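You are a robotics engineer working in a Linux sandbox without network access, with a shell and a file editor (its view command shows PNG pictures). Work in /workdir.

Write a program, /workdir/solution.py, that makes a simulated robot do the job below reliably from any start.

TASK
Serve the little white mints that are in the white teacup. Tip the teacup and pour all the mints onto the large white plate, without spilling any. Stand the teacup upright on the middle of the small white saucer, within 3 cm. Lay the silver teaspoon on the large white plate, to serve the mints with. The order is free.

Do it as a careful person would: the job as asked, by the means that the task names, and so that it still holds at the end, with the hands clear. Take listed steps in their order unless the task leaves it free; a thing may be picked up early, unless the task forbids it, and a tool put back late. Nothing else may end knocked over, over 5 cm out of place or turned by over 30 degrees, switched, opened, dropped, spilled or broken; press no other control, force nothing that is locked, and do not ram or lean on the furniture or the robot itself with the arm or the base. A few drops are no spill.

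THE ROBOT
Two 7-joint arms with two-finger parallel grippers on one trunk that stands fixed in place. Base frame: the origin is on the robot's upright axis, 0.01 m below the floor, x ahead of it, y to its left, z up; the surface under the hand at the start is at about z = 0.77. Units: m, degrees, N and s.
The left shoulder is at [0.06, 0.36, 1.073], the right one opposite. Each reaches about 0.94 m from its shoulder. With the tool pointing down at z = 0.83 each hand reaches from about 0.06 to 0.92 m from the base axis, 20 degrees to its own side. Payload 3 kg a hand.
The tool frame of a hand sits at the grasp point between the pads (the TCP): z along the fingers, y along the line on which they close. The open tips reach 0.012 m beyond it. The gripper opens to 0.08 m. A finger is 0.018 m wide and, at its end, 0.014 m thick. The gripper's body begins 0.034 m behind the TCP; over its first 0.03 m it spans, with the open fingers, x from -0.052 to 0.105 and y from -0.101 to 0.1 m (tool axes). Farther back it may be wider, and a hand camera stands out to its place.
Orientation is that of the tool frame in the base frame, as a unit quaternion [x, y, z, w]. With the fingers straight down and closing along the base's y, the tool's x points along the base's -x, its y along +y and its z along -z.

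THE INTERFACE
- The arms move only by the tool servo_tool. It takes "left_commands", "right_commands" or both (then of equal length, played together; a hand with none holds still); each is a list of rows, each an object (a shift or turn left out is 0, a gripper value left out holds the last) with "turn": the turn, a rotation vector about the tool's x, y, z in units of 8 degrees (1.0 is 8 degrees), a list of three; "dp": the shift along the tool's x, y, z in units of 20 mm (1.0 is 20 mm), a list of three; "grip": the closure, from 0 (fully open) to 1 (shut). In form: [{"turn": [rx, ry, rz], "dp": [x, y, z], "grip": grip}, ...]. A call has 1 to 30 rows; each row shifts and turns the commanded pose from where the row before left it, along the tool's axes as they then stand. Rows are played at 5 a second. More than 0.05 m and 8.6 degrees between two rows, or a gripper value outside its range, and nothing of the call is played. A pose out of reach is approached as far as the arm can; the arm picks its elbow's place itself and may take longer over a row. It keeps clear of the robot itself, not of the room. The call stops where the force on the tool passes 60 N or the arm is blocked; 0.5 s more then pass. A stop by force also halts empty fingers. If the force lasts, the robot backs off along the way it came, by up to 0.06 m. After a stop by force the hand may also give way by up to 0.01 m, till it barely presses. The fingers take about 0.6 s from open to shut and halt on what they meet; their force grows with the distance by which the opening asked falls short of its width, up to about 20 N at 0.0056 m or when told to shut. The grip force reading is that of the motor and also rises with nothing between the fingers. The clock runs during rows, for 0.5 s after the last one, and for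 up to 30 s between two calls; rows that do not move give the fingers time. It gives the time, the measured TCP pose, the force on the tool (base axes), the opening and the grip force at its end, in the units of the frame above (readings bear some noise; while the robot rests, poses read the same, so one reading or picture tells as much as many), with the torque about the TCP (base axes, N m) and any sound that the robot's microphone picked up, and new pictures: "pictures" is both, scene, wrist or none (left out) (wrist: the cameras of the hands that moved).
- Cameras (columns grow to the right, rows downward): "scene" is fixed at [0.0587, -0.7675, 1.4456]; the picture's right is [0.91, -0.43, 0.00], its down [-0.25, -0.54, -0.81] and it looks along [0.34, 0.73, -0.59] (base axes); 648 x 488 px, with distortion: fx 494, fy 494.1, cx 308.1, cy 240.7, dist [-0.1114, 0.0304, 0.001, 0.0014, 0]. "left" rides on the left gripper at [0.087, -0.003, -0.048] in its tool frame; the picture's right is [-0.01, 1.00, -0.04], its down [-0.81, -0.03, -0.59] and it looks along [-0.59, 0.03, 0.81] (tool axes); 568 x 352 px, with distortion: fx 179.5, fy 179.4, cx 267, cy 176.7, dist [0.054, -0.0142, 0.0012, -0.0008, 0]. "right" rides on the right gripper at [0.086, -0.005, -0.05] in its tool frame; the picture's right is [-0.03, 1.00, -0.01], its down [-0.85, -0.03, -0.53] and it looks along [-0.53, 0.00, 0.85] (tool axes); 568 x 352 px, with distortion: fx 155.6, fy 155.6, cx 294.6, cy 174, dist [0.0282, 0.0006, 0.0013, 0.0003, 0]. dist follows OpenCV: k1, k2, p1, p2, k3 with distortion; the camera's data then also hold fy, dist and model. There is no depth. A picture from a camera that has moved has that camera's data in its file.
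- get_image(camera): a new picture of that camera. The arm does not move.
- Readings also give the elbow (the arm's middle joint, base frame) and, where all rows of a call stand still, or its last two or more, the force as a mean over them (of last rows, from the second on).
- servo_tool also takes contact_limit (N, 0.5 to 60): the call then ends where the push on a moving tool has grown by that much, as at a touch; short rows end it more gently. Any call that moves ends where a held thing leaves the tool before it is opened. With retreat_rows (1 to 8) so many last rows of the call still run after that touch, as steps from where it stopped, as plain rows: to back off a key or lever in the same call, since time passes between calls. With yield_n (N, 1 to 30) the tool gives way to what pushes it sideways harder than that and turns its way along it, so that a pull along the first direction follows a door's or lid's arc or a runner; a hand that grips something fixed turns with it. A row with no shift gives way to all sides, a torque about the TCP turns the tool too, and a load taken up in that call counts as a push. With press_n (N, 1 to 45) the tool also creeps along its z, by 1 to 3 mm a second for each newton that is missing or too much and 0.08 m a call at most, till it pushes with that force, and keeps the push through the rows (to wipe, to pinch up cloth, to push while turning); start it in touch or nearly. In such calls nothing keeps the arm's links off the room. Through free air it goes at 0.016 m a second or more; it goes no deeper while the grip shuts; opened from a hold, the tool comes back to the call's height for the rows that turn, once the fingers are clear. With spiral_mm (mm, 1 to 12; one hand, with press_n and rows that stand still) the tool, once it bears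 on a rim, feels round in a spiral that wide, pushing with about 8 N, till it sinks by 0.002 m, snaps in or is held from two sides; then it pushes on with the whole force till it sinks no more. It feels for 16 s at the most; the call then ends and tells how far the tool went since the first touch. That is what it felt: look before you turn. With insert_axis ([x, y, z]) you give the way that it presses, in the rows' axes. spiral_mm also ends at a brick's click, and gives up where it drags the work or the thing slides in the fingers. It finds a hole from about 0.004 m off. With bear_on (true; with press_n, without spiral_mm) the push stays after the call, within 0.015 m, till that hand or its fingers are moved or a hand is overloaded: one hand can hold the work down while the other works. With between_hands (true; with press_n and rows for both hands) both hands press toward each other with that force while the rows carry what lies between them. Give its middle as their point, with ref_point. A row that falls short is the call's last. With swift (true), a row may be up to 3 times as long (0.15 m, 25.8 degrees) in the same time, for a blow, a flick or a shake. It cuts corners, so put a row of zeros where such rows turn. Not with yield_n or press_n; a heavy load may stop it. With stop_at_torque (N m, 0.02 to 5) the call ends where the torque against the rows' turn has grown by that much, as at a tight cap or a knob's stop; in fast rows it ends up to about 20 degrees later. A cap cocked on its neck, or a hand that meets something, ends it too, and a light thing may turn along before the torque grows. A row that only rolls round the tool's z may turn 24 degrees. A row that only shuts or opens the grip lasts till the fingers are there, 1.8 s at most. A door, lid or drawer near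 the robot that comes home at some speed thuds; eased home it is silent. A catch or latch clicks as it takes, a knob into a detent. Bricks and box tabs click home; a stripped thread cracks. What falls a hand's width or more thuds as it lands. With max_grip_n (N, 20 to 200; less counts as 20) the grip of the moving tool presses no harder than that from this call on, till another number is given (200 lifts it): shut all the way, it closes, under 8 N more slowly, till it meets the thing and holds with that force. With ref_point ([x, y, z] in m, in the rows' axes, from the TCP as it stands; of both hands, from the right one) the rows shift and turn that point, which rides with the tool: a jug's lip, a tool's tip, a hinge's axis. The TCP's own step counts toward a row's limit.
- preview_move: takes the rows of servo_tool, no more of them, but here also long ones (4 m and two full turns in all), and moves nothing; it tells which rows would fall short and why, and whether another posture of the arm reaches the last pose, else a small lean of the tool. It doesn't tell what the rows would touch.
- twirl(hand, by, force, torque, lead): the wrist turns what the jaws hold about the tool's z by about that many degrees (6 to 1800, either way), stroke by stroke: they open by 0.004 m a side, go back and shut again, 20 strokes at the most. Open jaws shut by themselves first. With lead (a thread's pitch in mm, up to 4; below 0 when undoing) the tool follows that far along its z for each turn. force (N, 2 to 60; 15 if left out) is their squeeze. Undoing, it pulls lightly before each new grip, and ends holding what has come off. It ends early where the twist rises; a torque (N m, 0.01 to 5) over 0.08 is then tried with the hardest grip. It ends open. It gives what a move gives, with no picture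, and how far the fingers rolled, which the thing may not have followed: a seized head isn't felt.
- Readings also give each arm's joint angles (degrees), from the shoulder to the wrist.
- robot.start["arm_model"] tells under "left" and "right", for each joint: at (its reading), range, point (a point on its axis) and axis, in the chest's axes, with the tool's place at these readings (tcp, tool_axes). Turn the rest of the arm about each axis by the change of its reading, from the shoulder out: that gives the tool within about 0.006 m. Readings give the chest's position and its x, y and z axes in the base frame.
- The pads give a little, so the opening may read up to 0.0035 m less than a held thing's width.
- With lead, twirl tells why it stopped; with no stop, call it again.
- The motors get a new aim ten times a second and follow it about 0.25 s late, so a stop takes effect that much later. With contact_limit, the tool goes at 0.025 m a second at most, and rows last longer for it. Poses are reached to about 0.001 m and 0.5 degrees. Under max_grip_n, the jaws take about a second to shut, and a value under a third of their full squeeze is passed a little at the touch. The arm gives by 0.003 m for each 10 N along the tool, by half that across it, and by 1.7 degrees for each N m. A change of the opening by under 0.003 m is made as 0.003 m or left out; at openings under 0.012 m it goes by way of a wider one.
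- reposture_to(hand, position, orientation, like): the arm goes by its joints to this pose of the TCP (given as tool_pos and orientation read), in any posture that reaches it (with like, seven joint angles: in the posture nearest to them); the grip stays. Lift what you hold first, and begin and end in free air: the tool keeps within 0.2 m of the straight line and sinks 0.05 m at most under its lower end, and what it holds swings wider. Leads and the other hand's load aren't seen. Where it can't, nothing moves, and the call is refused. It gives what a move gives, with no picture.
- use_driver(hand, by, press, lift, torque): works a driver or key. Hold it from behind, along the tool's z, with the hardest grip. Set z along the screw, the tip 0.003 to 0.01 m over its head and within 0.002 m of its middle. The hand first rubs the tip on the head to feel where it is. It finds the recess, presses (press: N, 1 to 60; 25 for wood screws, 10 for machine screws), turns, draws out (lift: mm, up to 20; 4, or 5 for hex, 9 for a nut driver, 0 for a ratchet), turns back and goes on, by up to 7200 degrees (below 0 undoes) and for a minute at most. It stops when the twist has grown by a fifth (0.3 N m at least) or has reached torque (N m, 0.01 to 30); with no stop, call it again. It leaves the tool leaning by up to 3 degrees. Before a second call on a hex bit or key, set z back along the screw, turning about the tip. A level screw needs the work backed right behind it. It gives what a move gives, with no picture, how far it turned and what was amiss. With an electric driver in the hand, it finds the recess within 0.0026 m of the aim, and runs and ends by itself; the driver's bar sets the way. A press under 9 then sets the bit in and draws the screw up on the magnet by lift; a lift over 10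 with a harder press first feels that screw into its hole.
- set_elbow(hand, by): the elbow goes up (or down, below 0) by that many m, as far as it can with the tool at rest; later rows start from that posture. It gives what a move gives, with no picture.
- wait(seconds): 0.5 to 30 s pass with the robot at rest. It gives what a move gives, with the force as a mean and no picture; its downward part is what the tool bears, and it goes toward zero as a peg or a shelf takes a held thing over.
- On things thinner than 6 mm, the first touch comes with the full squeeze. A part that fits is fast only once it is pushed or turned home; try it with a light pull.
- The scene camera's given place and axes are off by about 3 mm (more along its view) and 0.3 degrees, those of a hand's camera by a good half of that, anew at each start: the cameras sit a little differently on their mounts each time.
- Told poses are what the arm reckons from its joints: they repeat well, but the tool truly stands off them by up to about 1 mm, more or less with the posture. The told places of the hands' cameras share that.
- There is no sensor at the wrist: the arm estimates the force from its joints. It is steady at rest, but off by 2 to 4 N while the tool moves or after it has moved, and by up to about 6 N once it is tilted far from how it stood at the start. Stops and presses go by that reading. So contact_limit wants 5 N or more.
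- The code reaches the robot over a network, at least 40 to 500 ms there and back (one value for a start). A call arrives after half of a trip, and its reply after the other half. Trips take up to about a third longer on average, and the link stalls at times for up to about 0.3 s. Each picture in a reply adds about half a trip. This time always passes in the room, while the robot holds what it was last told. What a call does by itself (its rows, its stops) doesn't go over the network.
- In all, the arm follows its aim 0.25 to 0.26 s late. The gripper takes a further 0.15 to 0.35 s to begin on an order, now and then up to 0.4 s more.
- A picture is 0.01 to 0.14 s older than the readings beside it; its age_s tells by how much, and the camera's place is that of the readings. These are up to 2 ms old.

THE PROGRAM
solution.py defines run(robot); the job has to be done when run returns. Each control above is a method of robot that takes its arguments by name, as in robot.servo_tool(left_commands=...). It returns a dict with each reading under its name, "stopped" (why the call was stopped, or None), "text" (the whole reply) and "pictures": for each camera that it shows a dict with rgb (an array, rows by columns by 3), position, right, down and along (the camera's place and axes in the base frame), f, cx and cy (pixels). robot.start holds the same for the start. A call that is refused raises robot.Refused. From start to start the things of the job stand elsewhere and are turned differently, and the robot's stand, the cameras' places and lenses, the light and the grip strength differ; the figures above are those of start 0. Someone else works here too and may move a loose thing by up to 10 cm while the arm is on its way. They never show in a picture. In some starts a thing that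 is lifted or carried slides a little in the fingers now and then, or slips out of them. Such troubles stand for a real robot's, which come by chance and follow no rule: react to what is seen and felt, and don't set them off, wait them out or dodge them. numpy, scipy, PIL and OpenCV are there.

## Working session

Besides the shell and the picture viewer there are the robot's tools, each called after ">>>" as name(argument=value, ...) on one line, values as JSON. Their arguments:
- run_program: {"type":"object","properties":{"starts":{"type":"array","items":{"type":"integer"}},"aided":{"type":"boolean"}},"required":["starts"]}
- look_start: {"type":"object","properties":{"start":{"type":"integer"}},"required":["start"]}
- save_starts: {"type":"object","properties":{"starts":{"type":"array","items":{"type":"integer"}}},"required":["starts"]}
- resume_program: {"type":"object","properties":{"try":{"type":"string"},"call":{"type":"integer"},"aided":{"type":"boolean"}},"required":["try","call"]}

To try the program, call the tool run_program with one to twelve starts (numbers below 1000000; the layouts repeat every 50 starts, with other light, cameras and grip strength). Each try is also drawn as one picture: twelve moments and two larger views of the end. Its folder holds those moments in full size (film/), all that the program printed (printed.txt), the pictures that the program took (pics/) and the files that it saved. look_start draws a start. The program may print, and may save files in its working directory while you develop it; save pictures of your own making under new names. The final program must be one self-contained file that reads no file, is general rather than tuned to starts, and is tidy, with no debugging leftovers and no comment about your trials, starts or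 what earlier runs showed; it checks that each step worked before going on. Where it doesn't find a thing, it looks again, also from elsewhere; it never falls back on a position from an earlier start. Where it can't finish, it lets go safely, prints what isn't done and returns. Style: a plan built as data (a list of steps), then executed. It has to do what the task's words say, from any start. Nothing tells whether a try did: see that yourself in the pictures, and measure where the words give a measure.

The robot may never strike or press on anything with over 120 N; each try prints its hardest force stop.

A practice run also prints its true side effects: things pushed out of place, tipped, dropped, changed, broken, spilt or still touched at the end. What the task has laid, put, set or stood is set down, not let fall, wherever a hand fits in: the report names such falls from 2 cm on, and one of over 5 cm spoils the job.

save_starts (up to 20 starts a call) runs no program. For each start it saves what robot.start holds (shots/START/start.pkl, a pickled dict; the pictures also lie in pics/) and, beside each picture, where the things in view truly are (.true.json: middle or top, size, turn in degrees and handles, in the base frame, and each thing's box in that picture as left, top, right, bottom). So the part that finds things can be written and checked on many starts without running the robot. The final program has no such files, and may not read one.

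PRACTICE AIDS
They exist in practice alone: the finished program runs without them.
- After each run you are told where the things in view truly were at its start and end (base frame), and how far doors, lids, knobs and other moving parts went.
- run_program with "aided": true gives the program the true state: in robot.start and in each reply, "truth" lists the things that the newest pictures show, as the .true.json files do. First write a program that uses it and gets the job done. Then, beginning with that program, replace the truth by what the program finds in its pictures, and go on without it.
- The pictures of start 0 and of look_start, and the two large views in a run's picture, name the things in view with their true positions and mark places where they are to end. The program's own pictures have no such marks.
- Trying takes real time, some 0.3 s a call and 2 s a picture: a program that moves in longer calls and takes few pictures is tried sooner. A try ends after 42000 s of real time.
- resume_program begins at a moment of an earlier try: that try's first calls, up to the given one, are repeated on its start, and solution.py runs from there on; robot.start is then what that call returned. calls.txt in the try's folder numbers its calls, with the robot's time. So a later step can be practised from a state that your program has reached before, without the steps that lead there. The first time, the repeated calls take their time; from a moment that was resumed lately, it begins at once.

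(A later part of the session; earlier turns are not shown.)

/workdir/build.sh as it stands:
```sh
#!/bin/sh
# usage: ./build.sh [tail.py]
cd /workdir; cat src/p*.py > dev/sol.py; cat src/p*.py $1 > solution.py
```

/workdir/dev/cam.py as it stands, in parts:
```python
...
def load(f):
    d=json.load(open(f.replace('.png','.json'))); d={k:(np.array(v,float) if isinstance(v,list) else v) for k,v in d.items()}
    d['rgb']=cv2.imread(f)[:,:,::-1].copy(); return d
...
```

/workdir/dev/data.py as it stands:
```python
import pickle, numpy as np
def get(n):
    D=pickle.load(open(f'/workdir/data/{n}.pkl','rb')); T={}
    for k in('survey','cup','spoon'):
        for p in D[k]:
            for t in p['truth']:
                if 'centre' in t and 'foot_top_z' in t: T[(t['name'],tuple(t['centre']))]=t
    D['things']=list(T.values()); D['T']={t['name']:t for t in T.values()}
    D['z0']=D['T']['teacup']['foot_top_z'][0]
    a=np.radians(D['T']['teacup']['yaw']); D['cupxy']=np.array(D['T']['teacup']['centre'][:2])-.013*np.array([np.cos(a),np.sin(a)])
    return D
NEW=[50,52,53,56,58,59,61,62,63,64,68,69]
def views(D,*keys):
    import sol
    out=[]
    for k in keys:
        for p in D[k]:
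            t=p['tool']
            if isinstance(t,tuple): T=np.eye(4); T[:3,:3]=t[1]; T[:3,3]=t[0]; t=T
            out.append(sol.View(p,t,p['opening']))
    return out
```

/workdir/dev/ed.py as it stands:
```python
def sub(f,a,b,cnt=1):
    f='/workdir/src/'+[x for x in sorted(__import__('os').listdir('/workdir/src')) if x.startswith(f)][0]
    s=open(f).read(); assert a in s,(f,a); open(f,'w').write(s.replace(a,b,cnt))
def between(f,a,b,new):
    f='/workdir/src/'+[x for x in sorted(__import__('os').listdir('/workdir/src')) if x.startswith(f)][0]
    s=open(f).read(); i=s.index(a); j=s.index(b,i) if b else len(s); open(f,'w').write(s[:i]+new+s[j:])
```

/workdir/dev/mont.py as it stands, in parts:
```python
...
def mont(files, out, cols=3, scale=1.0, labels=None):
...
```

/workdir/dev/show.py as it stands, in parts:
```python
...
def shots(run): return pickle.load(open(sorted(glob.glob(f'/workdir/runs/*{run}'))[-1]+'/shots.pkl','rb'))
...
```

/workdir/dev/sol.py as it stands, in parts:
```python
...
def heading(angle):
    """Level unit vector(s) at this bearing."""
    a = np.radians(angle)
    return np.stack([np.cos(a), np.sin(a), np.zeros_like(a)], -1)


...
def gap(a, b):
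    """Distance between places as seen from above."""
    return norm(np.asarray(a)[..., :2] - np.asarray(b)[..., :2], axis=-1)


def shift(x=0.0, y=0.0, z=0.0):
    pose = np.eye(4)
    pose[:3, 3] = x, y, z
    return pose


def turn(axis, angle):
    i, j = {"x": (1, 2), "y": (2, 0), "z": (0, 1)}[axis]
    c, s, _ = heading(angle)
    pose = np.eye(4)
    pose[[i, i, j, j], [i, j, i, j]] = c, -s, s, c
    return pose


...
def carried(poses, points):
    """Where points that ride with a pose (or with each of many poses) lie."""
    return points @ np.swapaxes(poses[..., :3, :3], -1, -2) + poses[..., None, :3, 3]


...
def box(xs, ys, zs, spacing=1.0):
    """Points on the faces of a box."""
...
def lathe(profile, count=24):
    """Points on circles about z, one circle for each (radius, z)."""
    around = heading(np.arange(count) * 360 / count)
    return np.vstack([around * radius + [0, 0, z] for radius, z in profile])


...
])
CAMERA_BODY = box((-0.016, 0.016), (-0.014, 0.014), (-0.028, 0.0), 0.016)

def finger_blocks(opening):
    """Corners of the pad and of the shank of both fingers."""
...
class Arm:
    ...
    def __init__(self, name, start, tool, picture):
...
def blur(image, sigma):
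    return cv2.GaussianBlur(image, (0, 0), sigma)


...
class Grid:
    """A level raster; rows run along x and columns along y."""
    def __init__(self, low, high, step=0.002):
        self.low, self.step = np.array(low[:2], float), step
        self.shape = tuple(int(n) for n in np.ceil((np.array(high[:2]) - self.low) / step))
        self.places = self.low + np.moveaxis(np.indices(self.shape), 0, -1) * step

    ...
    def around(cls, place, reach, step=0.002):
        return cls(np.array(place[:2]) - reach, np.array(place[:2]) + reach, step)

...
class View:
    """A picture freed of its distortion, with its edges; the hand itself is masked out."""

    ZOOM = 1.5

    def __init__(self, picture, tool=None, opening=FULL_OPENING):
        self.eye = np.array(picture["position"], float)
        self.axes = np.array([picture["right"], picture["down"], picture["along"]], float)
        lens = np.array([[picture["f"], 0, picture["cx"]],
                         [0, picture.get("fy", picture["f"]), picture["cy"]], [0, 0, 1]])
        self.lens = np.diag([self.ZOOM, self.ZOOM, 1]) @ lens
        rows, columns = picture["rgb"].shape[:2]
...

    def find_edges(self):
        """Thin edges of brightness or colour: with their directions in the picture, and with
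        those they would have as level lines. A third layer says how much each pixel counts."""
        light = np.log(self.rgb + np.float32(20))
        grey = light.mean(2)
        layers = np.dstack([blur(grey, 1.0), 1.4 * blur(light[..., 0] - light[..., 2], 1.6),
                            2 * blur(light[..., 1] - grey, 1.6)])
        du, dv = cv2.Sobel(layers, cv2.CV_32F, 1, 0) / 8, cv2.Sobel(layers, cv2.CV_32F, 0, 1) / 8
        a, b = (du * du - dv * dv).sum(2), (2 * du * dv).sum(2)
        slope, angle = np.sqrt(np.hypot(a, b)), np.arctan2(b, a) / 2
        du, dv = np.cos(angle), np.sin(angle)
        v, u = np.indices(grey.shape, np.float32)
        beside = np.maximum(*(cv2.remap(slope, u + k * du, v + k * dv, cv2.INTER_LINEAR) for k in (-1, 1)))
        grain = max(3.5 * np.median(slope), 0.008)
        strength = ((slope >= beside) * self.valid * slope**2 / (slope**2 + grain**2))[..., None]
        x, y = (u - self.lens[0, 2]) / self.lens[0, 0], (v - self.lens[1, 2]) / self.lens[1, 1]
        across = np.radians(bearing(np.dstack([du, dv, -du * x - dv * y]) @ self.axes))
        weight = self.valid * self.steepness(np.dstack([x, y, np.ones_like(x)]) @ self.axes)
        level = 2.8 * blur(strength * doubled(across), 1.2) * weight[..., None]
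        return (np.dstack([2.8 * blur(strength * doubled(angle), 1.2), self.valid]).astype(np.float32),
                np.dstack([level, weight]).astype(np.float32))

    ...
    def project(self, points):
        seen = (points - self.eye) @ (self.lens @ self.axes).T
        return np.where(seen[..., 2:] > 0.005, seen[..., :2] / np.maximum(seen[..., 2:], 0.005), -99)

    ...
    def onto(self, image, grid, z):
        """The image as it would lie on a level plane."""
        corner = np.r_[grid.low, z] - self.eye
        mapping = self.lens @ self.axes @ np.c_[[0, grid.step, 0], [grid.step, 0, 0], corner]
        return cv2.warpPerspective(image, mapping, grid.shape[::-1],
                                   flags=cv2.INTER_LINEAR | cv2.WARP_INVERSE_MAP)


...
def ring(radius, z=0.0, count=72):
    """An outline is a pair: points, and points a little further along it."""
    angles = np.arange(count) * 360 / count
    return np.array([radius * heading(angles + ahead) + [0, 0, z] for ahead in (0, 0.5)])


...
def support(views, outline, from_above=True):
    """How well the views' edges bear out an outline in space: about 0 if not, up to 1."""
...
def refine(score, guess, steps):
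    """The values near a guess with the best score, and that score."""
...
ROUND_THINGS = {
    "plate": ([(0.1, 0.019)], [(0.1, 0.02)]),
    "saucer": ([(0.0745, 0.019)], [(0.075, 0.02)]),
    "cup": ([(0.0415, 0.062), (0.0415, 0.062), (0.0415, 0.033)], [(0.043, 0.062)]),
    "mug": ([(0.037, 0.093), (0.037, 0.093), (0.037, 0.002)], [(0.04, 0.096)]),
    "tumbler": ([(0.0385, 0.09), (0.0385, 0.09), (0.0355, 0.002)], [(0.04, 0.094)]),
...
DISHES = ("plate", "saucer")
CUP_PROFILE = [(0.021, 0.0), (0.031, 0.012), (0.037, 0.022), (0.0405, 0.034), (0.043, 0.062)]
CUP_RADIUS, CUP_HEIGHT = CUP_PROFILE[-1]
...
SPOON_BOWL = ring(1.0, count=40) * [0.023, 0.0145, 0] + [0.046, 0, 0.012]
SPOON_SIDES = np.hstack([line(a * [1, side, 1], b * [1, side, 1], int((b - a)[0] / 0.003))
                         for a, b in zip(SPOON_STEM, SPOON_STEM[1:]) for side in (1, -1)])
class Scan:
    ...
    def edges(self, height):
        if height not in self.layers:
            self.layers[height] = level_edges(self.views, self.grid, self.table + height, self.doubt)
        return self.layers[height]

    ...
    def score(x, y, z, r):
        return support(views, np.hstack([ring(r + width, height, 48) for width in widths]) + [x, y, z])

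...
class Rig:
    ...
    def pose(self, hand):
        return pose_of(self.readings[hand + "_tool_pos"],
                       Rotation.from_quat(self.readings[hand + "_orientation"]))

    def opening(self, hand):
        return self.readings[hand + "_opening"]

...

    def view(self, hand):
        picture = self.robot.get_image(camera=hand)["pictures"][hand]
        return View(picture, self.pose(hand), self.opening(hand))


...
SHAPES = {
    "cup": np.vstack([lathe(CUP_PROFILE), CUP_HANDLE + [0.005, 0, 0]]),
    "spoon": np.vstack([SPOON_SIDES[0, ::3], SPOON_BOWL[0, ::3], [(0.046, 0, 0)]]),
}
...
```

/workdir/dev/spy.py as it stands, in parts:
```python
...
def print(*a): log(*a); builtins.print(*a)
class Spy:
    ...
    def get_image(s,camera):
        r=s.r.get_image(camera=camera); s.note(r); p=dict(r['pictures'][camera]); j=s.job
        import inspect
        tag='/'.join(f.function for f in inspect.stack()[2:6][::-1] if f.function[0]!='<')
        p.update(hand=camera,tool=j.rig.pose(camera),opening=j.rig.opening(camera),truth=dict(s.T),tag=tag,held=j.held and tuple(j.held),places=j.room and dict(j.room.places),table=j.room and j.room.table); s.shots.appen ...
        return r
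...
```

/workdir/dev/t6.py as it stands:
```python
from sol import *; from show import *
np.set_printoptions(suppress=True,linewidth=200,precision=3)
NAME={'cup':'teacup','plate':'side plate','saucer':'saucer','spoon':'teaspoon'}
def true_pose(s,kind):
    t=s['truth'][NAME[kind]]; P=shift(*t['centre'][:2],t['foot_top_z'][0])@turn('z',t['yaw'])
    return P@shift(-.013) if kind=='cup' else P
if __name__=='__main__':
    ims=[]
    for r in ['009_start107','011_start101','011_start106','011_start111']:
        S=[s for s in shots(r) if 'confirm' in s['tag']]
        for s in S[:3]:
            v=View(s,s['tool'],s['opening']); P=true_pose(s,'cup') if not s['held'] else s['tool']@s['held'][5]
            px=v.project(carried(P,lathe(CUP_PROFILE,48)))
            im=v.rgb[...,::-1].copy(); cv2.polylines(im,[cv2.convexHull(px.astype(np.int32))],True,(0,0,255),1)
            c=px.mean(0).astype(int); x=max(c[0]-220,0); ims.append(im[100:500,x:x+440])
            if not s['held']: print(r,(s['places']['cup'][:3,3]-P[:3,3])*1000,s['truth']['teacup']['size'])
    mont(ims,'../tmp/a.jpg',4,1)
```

View /workdir/tmp/a.jpg

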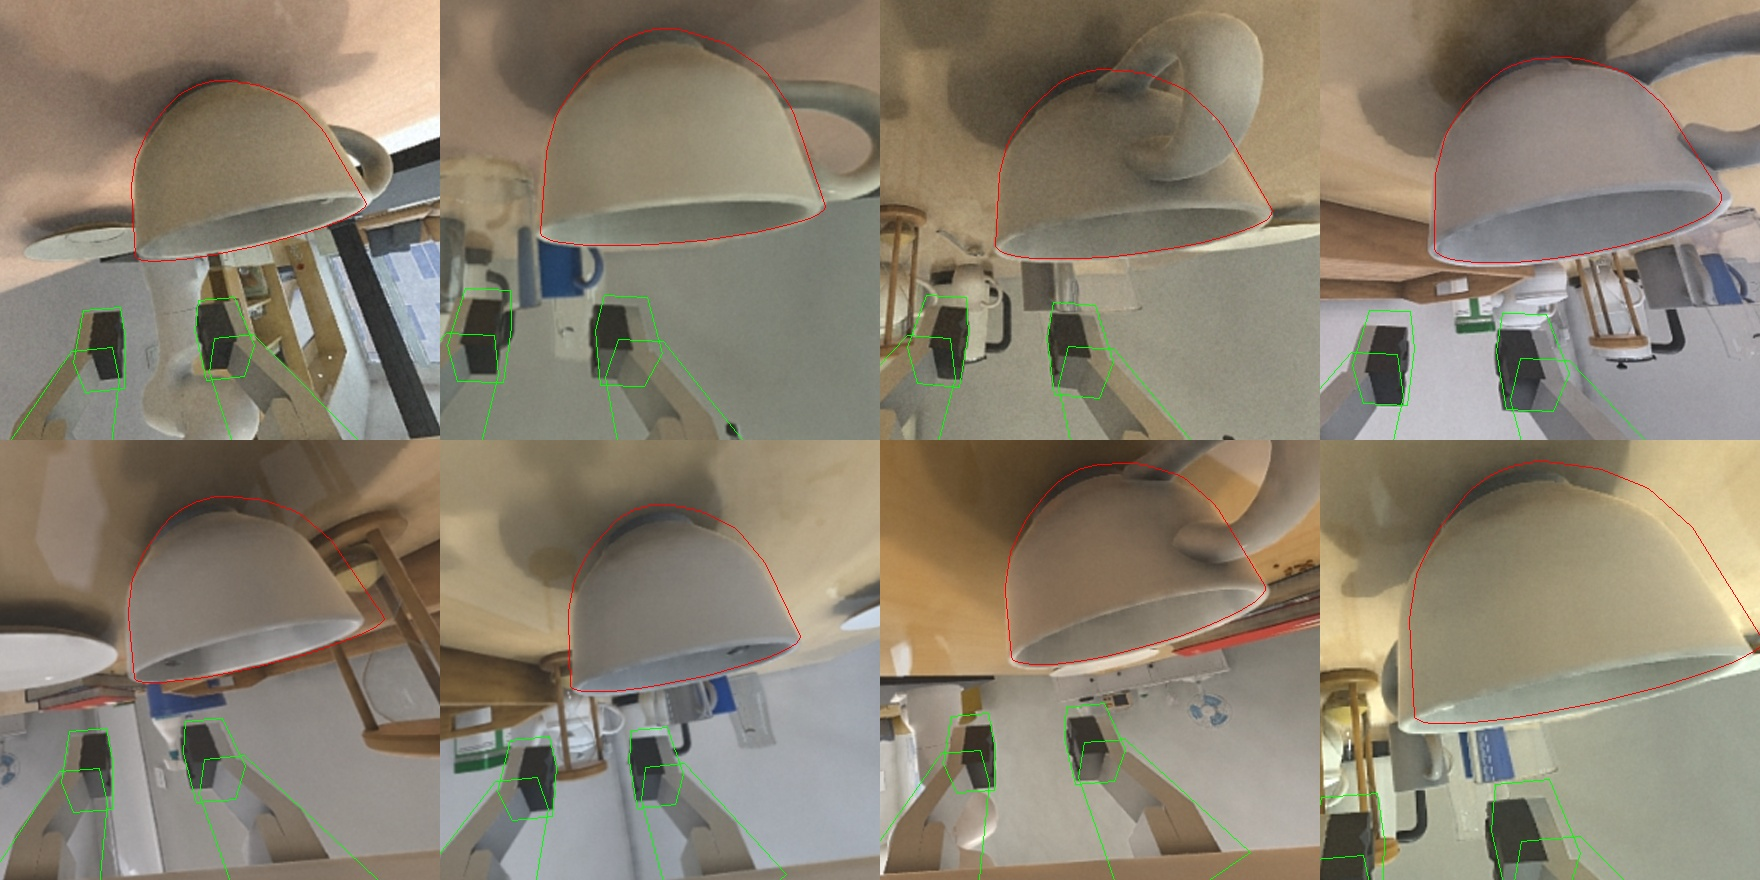

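```bash
cd /workdir/dev && python -c "import scipy;print(scipy.__version__)" && python - <<'E'
from ed import *
between('p3','    ZOOM = 1.5','    def find_edges','''    def __init__(self, picture, hidden=(), zoom=1.5):
        self.eye = np.array(picture["position"], float)
        self.axes = np.array([picture["right"], picture["down"], picture["along"]], float)
        lens = np.array([[picture["f"], 0, picture["cx"]],
                         [0, picture.get("fy", picture["f"]), picture["cy"]], [0, 0, 1]])
        self.lens = np.diag([zoom, zoom, 1]) @ lens
        rows, columns = picture["rgb"].shape[:2]
        u, v = cv2.initUndistortRectifyMap(lens, np.array(picture.get("dist", [0] * 5), float), None, self.lens,
                                           (int(columns * zoom), int(rows * zoom)), cv2.CV_32FC1)
        self.rgb = cv2.remap(blur(np.float32(picture["rgb"]), 0.45 / zoom), u, v, cv2.INTER_CUBIC,
                             borderMode=cv2.BORDER_REPLICATE).clip(0, 255)
        self.valid = ((u > 1) & (v > 1) & (u < columns - 2) & (v < rows - 2)).astype(np.uint8)
        for points in hidden:
            cv2.fillConvexPoly(self.valid, cv2.convexHull(self.project(points).astype(np.int32)), 0)
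        self.edges, self.level_edges = self.find_edges()

''')
sub('p3','with its edges; the hand itself is masked out."""','with its edges; `hidden` lists solids to mask out."""')
sub('p2','''CAMERA_BODY =''','''PALM = box((-0.022, 0.022), (-0.105, 0.105), (-0.05, -0.032))
CAMERA_BODY =''')
between('p5','    def view(self','','''    def view(self, hand, load=None, **options):
        """A new view from a hand's camera, without the hand itself and the points of its load."""
        solids = [PALM, *finger_blocks(self.opening(hand)), *([] if load is None else [load])]
        picture = self.robot.get_image(camera=hand)["pictures"][hand]
        return View(picture, [carried(self.pose(hand), points) for points in solids], **options)


''')
s=open('data.py').read().replace("sol.View(p,t,p['opening'])","sol.View(p,[sol.carried(t,b) for b in [sol.PALM,*sol.finger_blocks(p['opening'])]])"); open('data.py','w').write(s)
E
cd .. && ./build.sh && cd dev && cat > t7.py <<'E'
from t6 import *
import time,sol
def V(s,load=None,**k): return View(s,[carried(s['tool'],b) for b in [PALM,*finger_blocks(s['opening'])]+([] if load is None else [load])],**k)
def silhouette(view,points,count=60):
    pixels=view.project(points).astype(np.float32)
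    order=cv2.convexHull(pixels,returnPoints=False)[:,0]; order=np.r_[order,order[0]]
    run=np.r_[0,np.cumsum(norm(np.diff(pixels[order],axis=0),axis=1))]
    at=(np.arange(count)+[[0],[.1]])*run[-1]/count
    return np.stack([np.interp(at,run,c) for c in points[order].T],-1)
RUNS=['009_start107','011_start100','011_start101','011_start103','011_start106','011_start109','011_start111','011_start114']
def search(score,spans):
    r=optimize.differential_evolution(lambda v:-score(*v),spans,seed=0,popsize=12,maxiter=25,polish=False,x0=np.zeros(len(spans)))
    return r.x,-r.fun
if __name__=='__main__':
    items=[]
    for r in RUNS:
        for s in [s for s in shots(r) if 'take/confirm' in s['tag'] and 'cup' in s['tag']]:
            items.append((r,V(s,zoom=.6),true_pose(s,'cup')))
    zs=[0,.012,.022,.034,.046,.0612]; prof=np.array([.021,.029,.036,.040,.0418,.043])
    for it in range(3):
        B=lathe(zip(prof,zs),36); offs=[]
        for r,v,P in items:
            t=time.time(); o,sc=search(lambda *d:support([v],silhouette(v,carried(P,B)+d),False),[(-.008,.008)]*3); offs.append(o)
            if it==2: print(r,o*1000,round(sc,2),round(time.time()-t,2))
        def tot(*p):
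            B=lathe(zip([*p[:5],.043],zs[:5]+[p[5]]),36)
            return np.mean([support([v],silhouette(v,carried(P,B)+o),False) for (r,v,P),o in zip(items,offs)])
        p,sc=refine(tot,[*prof[:5],zs[5]],[.001]*6); prof[:5]=p[:5]; zs[5]=p[5]; print(p*1000,sc)
E
python t7.py
```

```text
1.16.1
[20.556 28.888 36.052 40.187 41.61  61.203] 0.5469002723693848
[20.245 28.768 36.086 40.175 41.549 61.194] 0.5483897924423218
009_start107 [ 0.556 -2.128 -1.362] 0.49 0.05
009_start107 [ 0.817 -1.833 -0.627] 0.6 0.09
011_start100 [ 1.749 -0.721  0.704] 0.62 0.09
011_start100 [ 1.954 -0.903  0.685] 0.64 0.08
011_start101 [1.231 3.817 1.203] 0.44 0.06
011_start101 [1.538 4.819 3.249] 0.49 0.09
011_start103 [-1.379 -3.401  2.951] 0.57 0.08
011_start103 [-1.351 -3.055  2.141] 0.51 0.1
011_start106 [-1.516 -3.917  0.208] 0.67 0.07
011_start106 [-0.167 -5.342 -1.052] 0.54 0.08
011_start109 [0.716 2.688 1.951] 0.55 0.07
011_start109 [0.774 2.062 2.66 ] 0.65 0.08
011_start111 [-0.458  0.78   3.   ] 0.44 0.06
011_start111 [ 0.33  -0.897  3.09 ] 0.44 0.09
011_start114 [4.541 0.395 2.716] 0.47 0.06
011_start114 [ 4.623 -0.677  2.361] 0.66 0.09
[20.074 28.628 36.04  40.106 41.499 61.2  ] 0.5495969653129578
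```

```bash
cd /workdir/dev && python - <<'E'
from ed import *
sub('p4','[(0.021, 0.0), (0.031, 0.012), (0.037, 0.022), (0.0405, 0.034), (0.043, 0.062)]','[(0.0205, 0.0), (0.029, 0.012), (0.036, 0.022), (0.0402, 0.034), (0.043, 0.062)]')
E
cd .. && ./build.sh && cd dev && cat > t8.py <<'E'
from t7 import *
rng=np.random.default_rng(0)
BODY=lathe(CUP_PROFILE,36)
def outline(v,kind,P):
    if kind=='cup': return silhouette(v,carried(P,BODY))
    if kind=='spoon': return carried(P,np.hstack([SPOON_SIDES,SPOON_BOWL]))
    return carried(P,ring(*ROUND_THINGS[kind][0][0]))
def look(v,kind,P,R=.008): return search(lambda *d:support([v],outline(v,kind,shift(*d)@P),False),[(-R,R)]*3)
if __name__=='__main__':
  for zoom in (.5,.75):
    out={}
    for r in RUNS:
        S=[s for s in shots(r) if 'confirm' in s['tag']]; seen={}
        for s in S:
            t=s['tag']; kind='cup' if 'take_cup' in t else 'spoon' if 'take/' in t else 'saucer' if 'stand' in t else 'plate' if 'take_spoon' not in t else None
            if not kind: continue
            i=seen[t]=seen.get(t,-1)+1
            if i>(1 if 'pour/c' in t else 0): continue
            v=V(s,s['held'] and carried(s['held'][5],BODY*1.06 if s['held'][2]=='cup' else SHAPES['spoon']),zoom=zoom); P=s['places'][kind]
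            o,sc=look(v,kind,P)
            neg=[max(look(v,kind,shift(*d*heading(a))@P)[1] for a in rng.uniform(0,360)+np.arange(4)*90.) for d in(.025,.06)]
            out.setdefault((t[-26:],i),[]).append('%.2f(%.2f %.2f)'%(sc,*neg))
    for k,v in out.items(): print(zoom,k,*v)
E
python t8.py
```

```text
0.5 ('e_cup_to_pour/take/confirm', 0) 0.45(0.25 0.29) 0.57(0.40 0.26) 0.42(0.29 0.21) 0.51(0.26 0.27) 0.61(0.38 0.31) 0.49(0.29 0.26) 0.43(0.30 0.31) 0.47(0.31 0.22)
0.5 ('run/pour/confirm', 0) 0.75(0.46 0.44) 0.25(0.25 0.19) 0.39(0.36 0.23) 0.71(0.36 0.22) 0.63(0.38 0.22) 0.58(0.38 0.37) 0.80(0.48 0.20) 0.78(0.38 0.36)
0.5 ('run/pour/confirm', 1) 0.67(0.38 0.11) 0.47(0.47 0.14) 0.51(0.39 0.10) 0.49(0.22 0.09) 0.84(0.37 0.09) 0.87(0.43 0.30) 0.74(0.23 0.18) 0.64(0.48 0.15)
0.5 ('stand_cup/set_down/confirm', 0) 0.74(0.34 0.27) 0.60(0.32 0.19) 0.85(0.34 0.25) 0.71(0.37 0.28) 0.83(0.37 0.26) 0.71(0.37 0.27) 0.81(0.36 0.19) 0.91(0.37 0.24)
0.5 ('un/take_spoon/take/confirm', 0) 0.46(0.32 0.20) 0.48(0.31 0.13) 0.68(0.34 0.14) 0.59(0.33 0.19) 0.71(0.33 0.12) 0.65(0.23 0.16) 0.48(0.32 0.17)
0.5 ('lay_spoon/set_down/confirm', 0) 0.84(0.42 0.33) 0.87(0.30 0.15) 0.83(0.30 0.20)
0.75 ('e_cup_to_pour/take/confirm', 0) 0.58(0.29 0.33) 0.62(0.34 0.22) 0.46(0.31 0.29) 0.59(0.24 0.26) 0.69(0.41 0.22) 0.59(0.39 0.31) 0.46(0.28 0.24) 0.53(0.31 0.30)
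0.75 ('run/pour/confirm', 0) 0.76(0.48 0.31) 0.26(0.25 0.19) 0.38(0.33 0.22) 0.71(0.38 0.21) 0.69(0.36 0.33) 0.61(0.40 0.41) 0.83(0.47 0.24) 0.80(0.35 0.21)
0.75 ('run/pour/confirm', 1) 0.71(0.32 0.12) 0.48(0.42 0.14) 0.52(0.15 0.14) 0.49(0.19 0.08) 0.85(0.22 0.09) 0.93(0.30 0.25) 0.78(0.35 0.15) 0.65(0.38 0.13)
0.75 ('stand_cup/set_down/confirm', 0) 0.79(0.41 0.26) 0.63(0.30 0.19) 0.84(0.31 0.26) 0.84(0.42 0.28) 0.84(0.33 0.27) 0.65(0.32 0.25) 0.85(0.40 0.18) 0.88(0.29 0.24)
0.75 ('un/take_spoon/take/confirm', 0) 0.48(0.20 0.25) 0.53(0.32 0.19) 0.67(0.45 0.37) 0.61(0.31 0.23) 0.76(0.47 0.14) 0.74(0.24 0.14) 0.53(0.35 0.10)
0.75 ('lay_spoon/set_down/confirm', 0) 0.85(0.42 0.22) 0.87(0.28 0.14) 0.87(0.41 0.09)
```

```bash
cd /workdir/dev && grep "held\|MOVED\|STOP\|==" ../runs/011_start100/log.txt | uniq | head -24; cat > t9.py <<'E'
from t8 import *
ims=[]
for r in RUNS+['009_start100','010_start100']:
    S=[s for s in shots(r) if s['held'] and s['held'][2]=='cup']; out=[]
    for s in S[:12]:
        v=V(s,zoom=.75); seat=s['held'][5]; side=np.sign(seat[1,3])
        def P(x,y,z,a): return s['tool']@shift(x,y,z)@turn('y',a)@seat
        f=lambda *p:support([v],outline(v,'cup',P(*p)),False)
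        o,sc=search(f,[(-.007,.007)]*3+[(-5,5)]); o2,sc2=search(f,[(-.03,.03),(-.007,.007),(-.01,.03),(-30,30)])
        out.append('%.2f[%d %d %d %d]'%(sc,*np.round(o[:3]*1000),round(o[3]))+(' FAR%.2f[%d %d %d %d]'%(sc2,*np.round(o2[:3]*1000),o2[3]) if sc2>sc else ''))
        if '100' in r and r[:3]!='010':
            im=v.rgb[...,::-1].astype(np.uint8).copy(); cv2.polylines(im,[v.project(outline(v,'cup',P(*(o2 if sc2>sc else o)))[0]).astype(np.int32)],True,(0,0,255),1); ims.append(im)
    print(r,[s['opening'] for s in S[:12]]); print('   ',*out)
mont(ims,'../tmp/a.jpg',4,1)
E
python t9.py
```

```text
== survey
== take_cup_to_pour
   held teacup off [-3. -0. -3.] tilt 3 planned 0
== pour
   held teacup off [ -1.   5. -27.] tilt 7 planned 0
   held teacup off [ -2.   5. -27.] tilt 7 planned 0
   held teacup off [ -2.   6. -27.] tilt 8 planned 0
   MOVED side plate [0.346, -0.34, 0.78] -> [0.339, -0.341, 0.78] 53.0 0
   held teacup off [ -2.   5. -28.] tilt 8 planned 0
   held teacup off [ -2.   5. -27.] tilt 34 planned 35
   held teacup off [ -2.   5. -28.] tilt 44 planned 45
   held teacup off [ -3.   3. -26.] tilt 82 planned 85
   held teacup off [ -2.   2. -27.] tilt 87 planned 90
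   held teacup off [ -2.   3. -25.] tilt 92 planned 95
   held teacup off [ -2.   2. -26.] tilt 97 planned 100
   held teacup off [ -2.   2. -25.] tilt 102 planned 105
   held teacup off [ -0.   2. -24.] tilt 107 planned 110
   held teacup off [ -1.   2. -24.] tilt 112 planned 115
   held teacup off [ -1.   2. -24.] tilt 116 planned 120
   held teacup off [ -1.   1. -23.] tilt 121 planned 125
   held teacup off [ -0.   2. -23.] tilt 126 planned 130
   held teacup off [ -1.   2. -22.] tilt 96 planned 100
   held teacup off [ -1.   3. -24.] tilt 56 planned 60
   held teacup off [ -2.   3. -26.] tilt 17 planned 20
009_start107 [0.0049, 0.0046, 0.0046, 0.0046, 0.0046, 0.0042]
    0.54[3 -3 0 -2] 0.49[4 -3 1 -4] 0.47[4 -3 0 -5] 0.58[4 -3 1 -4] 0.42[3 -3 3 -2] FAR0.45[-3 -1 16 -2] 0.41[3 -6 -7 1] FAR0.53[0 4 12 -19]
011_start100 [0.0053, 0.0022, 0.0022, 0.0022, 0.0022, 0.0022, 0.0022, 0.0022, 0.0022, 0.0022, 0.0022, 0.0022]
    0.59[1 -5 0 -2] 0.10[5 -5 7 -1] FAR0.51[19 -5 17 -8] 0.11[7 3 6 -5] FAR0.49[20 -5 18 -10] 0.21[4 3 3 5] FAR0.45[19 -5 18 -9] 0.15[-3 -7 -4 5] FAR0.41[20 -6 17 -10] 0.16[-5 -6 -6 5] FAR0.42[20 -6 18 -10] 0.15[-4 -7 -5 5] FAR0.42[20 -6 18 -10] 0.12[5 3 -1 -4] FAR0.37[20 -6 19 -7] 0.14[5 -7 7 -1] FAR0.37[20 -7 16 -9] 0.14[4 -6 7 -2] FAR0.34[19 -7 17 -9] 0.29[0 5 -6 5] FAR0.54[19 -7 18 -8] 0.28[-2 7 -5 5] FAR0.55[19 -7 18 -7]
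011_start101 [0.0044, 0.0044, 0.0044, 0.0043, 0.0043, 0.0043, 0.0044, 0.0044, 0.0044, 0.0043, 0.0043, 0.0043]
    0.40[-2 -3 1 0] 0.43[-1 -3 1 -1] 0.41[0 -2 -1 -3] 0.38[-1 -2 0 -1] 0.39[-1 -3 1 -1] 0.39[0 -3 1 -2] 0.47[0 -3 0 -1] FAR0.48[-1 -3 0 -1] 0.45[0 -3 0 -2] 0.46[0 -3 0 -2] 0.46[-1 -3 1 -1] 0.45[-1 -3 1 -1] 0.44[0 -3 0 -2]
011_start103 [0.005, 0.005, 0.005, 0.005, 0.005, 0.005, 0.005, 0.005, 0.005, 0.005, 0.005, 0.005]
    0.44[2 -5 1 1] 0.50[4 -5 -1 -3] 0.49[5 -6 -2 -4] 0.50[4 -6 -2 -3] 0.47[4 -5 -2 -4] 0.49[4 -5 -1 -3] 0.57[2 -5 1 0] 0.58[2 -5 1 0] 0.59[3 -4 0 3] 0.58[3 -4 0 3] 0.61[3 -4 -1 3] 0.57[3 -5 -1 3]
011_start106 [0.0042, 0.0042, 0.0042, 0.0042, 0.0042, 0.0042, 0.0042, 0.0042, 0.0042, 0.0042, 0.0042, 0.0042]
    0.55[0 -4 2 -2] 0.49[-1 -4 3 -2] 0.57[-1 -4 3 -2] 0.55[0 -4 2 -3] 0.54[0 -4 2 -3] 0.51[-1 -4 3 -4] 0.65[0 -4 2 -3] 0.65[0 -4 2 -3] 0.62[0 -5 1 -4] 0.64[0 -4 1 -3] 0.63[1 -5 1 -4] 0.61[0 -4 2 -3]
011_start109 [0.0046, 0.0046, 0.0046, 0.0046, 0.0046, 0.0046, 0.0046, 0.0046, 0.0046, 0.0046, 0.0046, 0.0046]
    0.66[-3 -3 1 1] 0.57[-2 -3 0 0] 0.60[-2 -2 0 0] 0.56[-3 -2 0 0] 0.56[-3 -2 0 0] 0.51[-2 -3 -2 -4] 0.48[-2 -3 -2 -3] 0.47[-3 -3 -1 -1] 0.49[4 -1 -3 5] FAR0.58[1 -2 -3 23] 0.48[3 -2 -3 5] FAR0.60[-1 -4 -4 29] 0.50[4 -1 -3 5] 0.47[4 -3 -7 0] FAR0.54[4 -4 -10 3]
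011_start111 [0.0052, 0.0052, 0.0052, 0.0052, 0.0052, 0.0052, 0.0052, 0.0052, 0.0052, 0.0052, 0.0052, 0.0052]
    0.43[0 -2 1 1] 0.46[-1 -1 2 2] 0.48[2 -2 -1 -2] 0.45[1 -2 -2 -3] 0.39[0 -2 1 0] 0.40[1 -2 -2 -2] 0.40[-5 -2 2 1] FAR0.42[1 -2 -2 -2] 0.44[-4 -4 0 -2] 0.45[-5 -3 2 0] 0.55[2 -2 -1 -3] 0.55[1 -2 -1 -2] 0.54[2 -2 -1 -3]
011_start114 [0.0051, 0.0051, 0.0051, 0.0051, 0.0051, 0.0051, 0.0051, 0.0051, 0.0051, 0.0051, 0.0051, 0.0051]
    0.69[3 -5 -5 -4] 0.61[3 -5 -5 -4] 0.67[3 -5 -4 -5] 0.71[2 -5 -5 -5] 0.67[2 -5 -5 -4] 0.58[2 -4 -3 -4] 0.60[3 -6 -6 -2] FAR0.60[3 -5 -4 -6] 0.71[2 -5 -4 -4] FAR0.71[2 -5 -4 -4] 0.74[3 -5 -4 -5] 0.72[3 -5 -4 -5] 0.75[2 -5 -4 -5] 0.76[2 -5 -4 -4]
009_start100 [0.0026, 0.0022]
    0.10[1 -3 -7 4] FAR0.29[-14 3 28 -9] 0.18[6 -1 6 5] FAR0.45[18 -6 17 -8]
010_start100 [0.0051, 0.0051, 0.0051, 0.0048, 0.0048, 0.0048, 0.0048, 0.0048, 0.0048, 0.0048, 0.0048, 0.0048]
    0.45[4 -2 -3 -4] 0.42[0 1 3 4] FAR0.44[3 0 -2 -3] 0.49[4 -2 -4 -4] 0.45[2 1 3 3] 0.50[4 -2 -3 -4] 0.51[4 -2 -2 -3] 0.50[4 -2 -3 -4] 0.48[2 1 3 2] FAR0.49[5 -3 -3 -4] 0.50[5 -2 -3 -3] 0.49[5 -2 -3 -4] 0.46[2 0 2 3] 0.42[3 -1 1 0]
```

View /workdir/tmp/a.jpg

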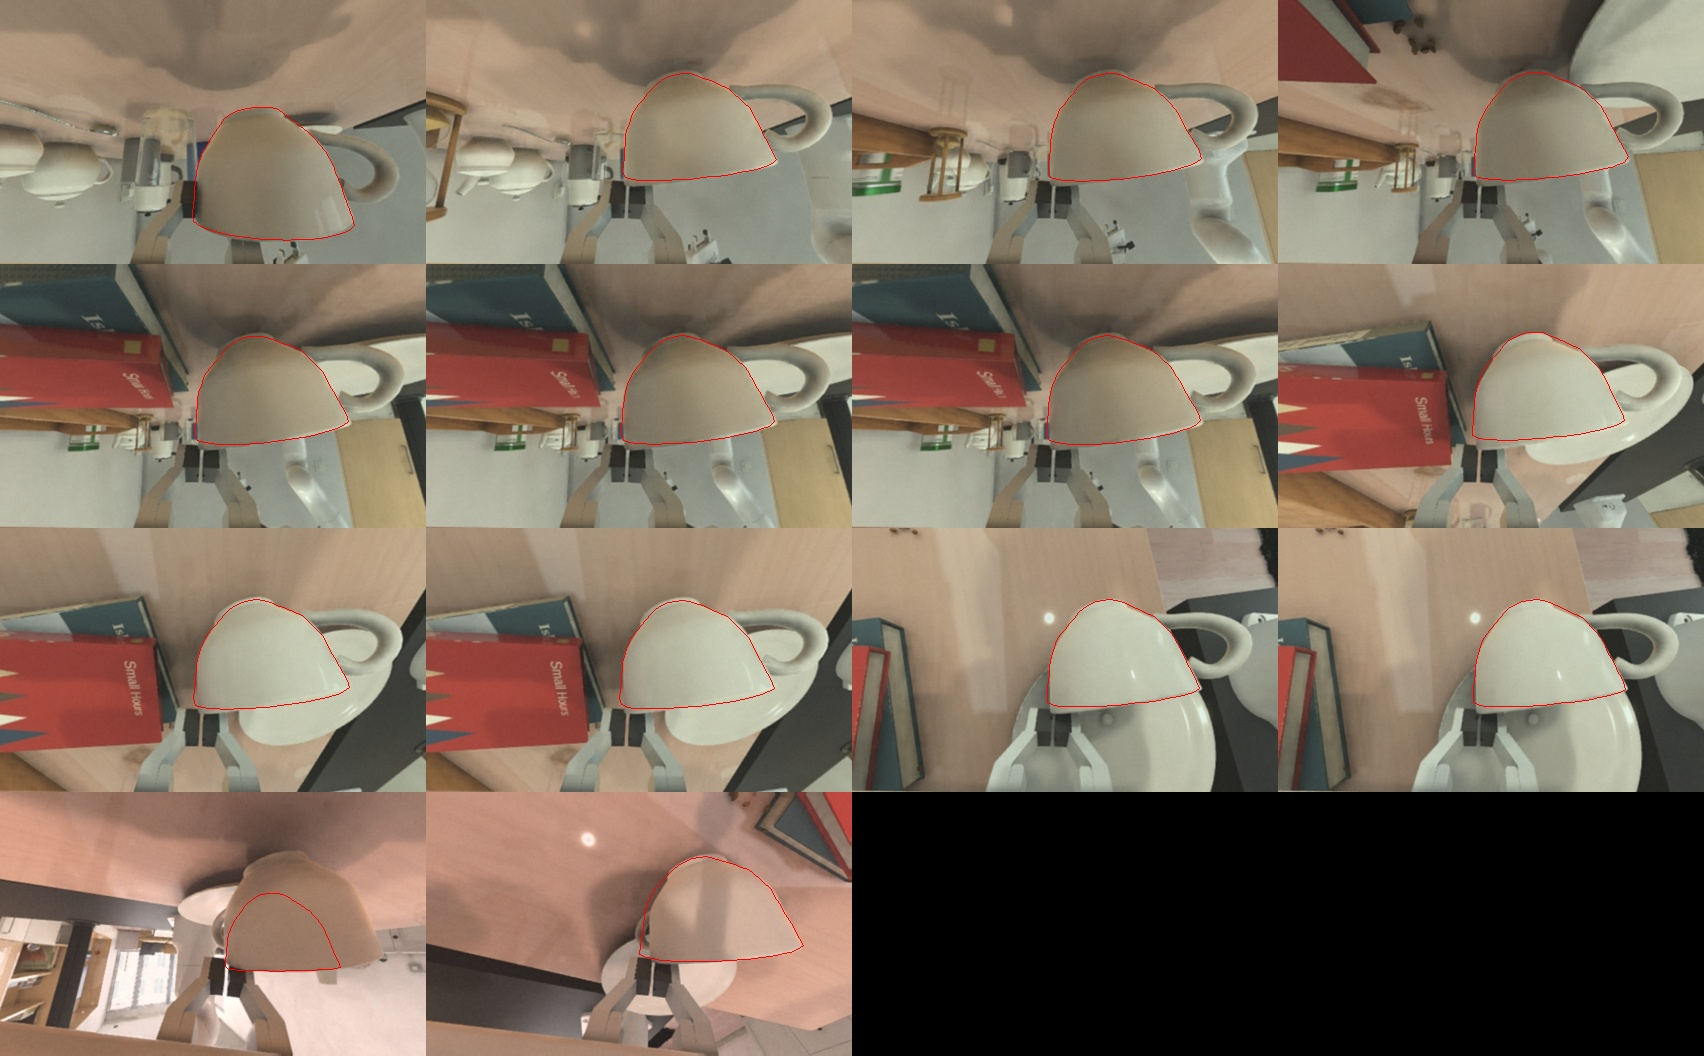

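```bash
cd /workdir/dev && cat tail_b.py | head -30; grep -i "mint" ../runs/011_start109/log.txt | head -20; cat > t10.py <<'E'
from t8 import *
ims=[]
def busy(views,g,z): return np.median([v.onto(blur(norm(v.edges[...,:2],axis=-1),2.5),g,z) for v in views],0)
for r in RUNS:
    A=shots(r); S=[s for s in A if s['tag'].endswith('run/close_views')]
    if len(S)<8: continue
    for kind,SS,z,R in(('plate',S[4:8],.011,.11),('cup',S[:4],.016,.05),('cup',A[18:22],.016,.05)):
        vs=[V(s) for s in SS]; P=SS[0]['places'][kind]; g=Grid.around(P[:3,3],R,R/100); z=SS[0]['table']+z
        b=busy(vs,g,z); ims.append(np.vstack([vs[0].onto(vs[0].rgb,g,z)[...,::-1].astype(np.uint8),cv2.applyColorMap((b*600).clip(0,255).astype(np.uint8),2)]))
        if kind=='cup': print(r,b[gap(g.places,P[:3,3])<.02].mean().round(3),b[gap(g.places,P[:3,3])<.02].max().round(3))
mont(ims,'../tmp/a.jpg',9,1)
E
python t10.py
```

```text
def follow(self, hand, poses, **options):
    n=8 if self.robot.job.held else 30
    for first in range(0, len(poses), n):
        part = poses[first:first + n]
        reason = self.play({hand: self.rows(hand, part)}, **options)
        if n==8: self.view(hand)
        if reason or not self.is_at(hand, part[-1]):
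            log(self.pose(hand),part[-1]); log(self.robot.preview_move(**{hand+'_commands':self.rows(hand,poses[first+n-1:][:20])}))
            raise Trouble(reason or f"the {hand} hand fell short of its aim")
Rig.follow=follow
009_start107 0.173 0.327
009_start107 0.414 0.557
011_start101 0.175 0.341
011_start101 0.423 0.601
011_start103 0.174 0.375
011_start103 0.426 0.548
011_start106 0.199 0.382
011_start106 0.363 0.501
011_start109 0.128 0.312
011_start109 0.426 0.549
011_start111 0.174 0.329
011_start111 0.437 0.573
011_start114 0.177 0.394
011_start114 0.386 0.519
```

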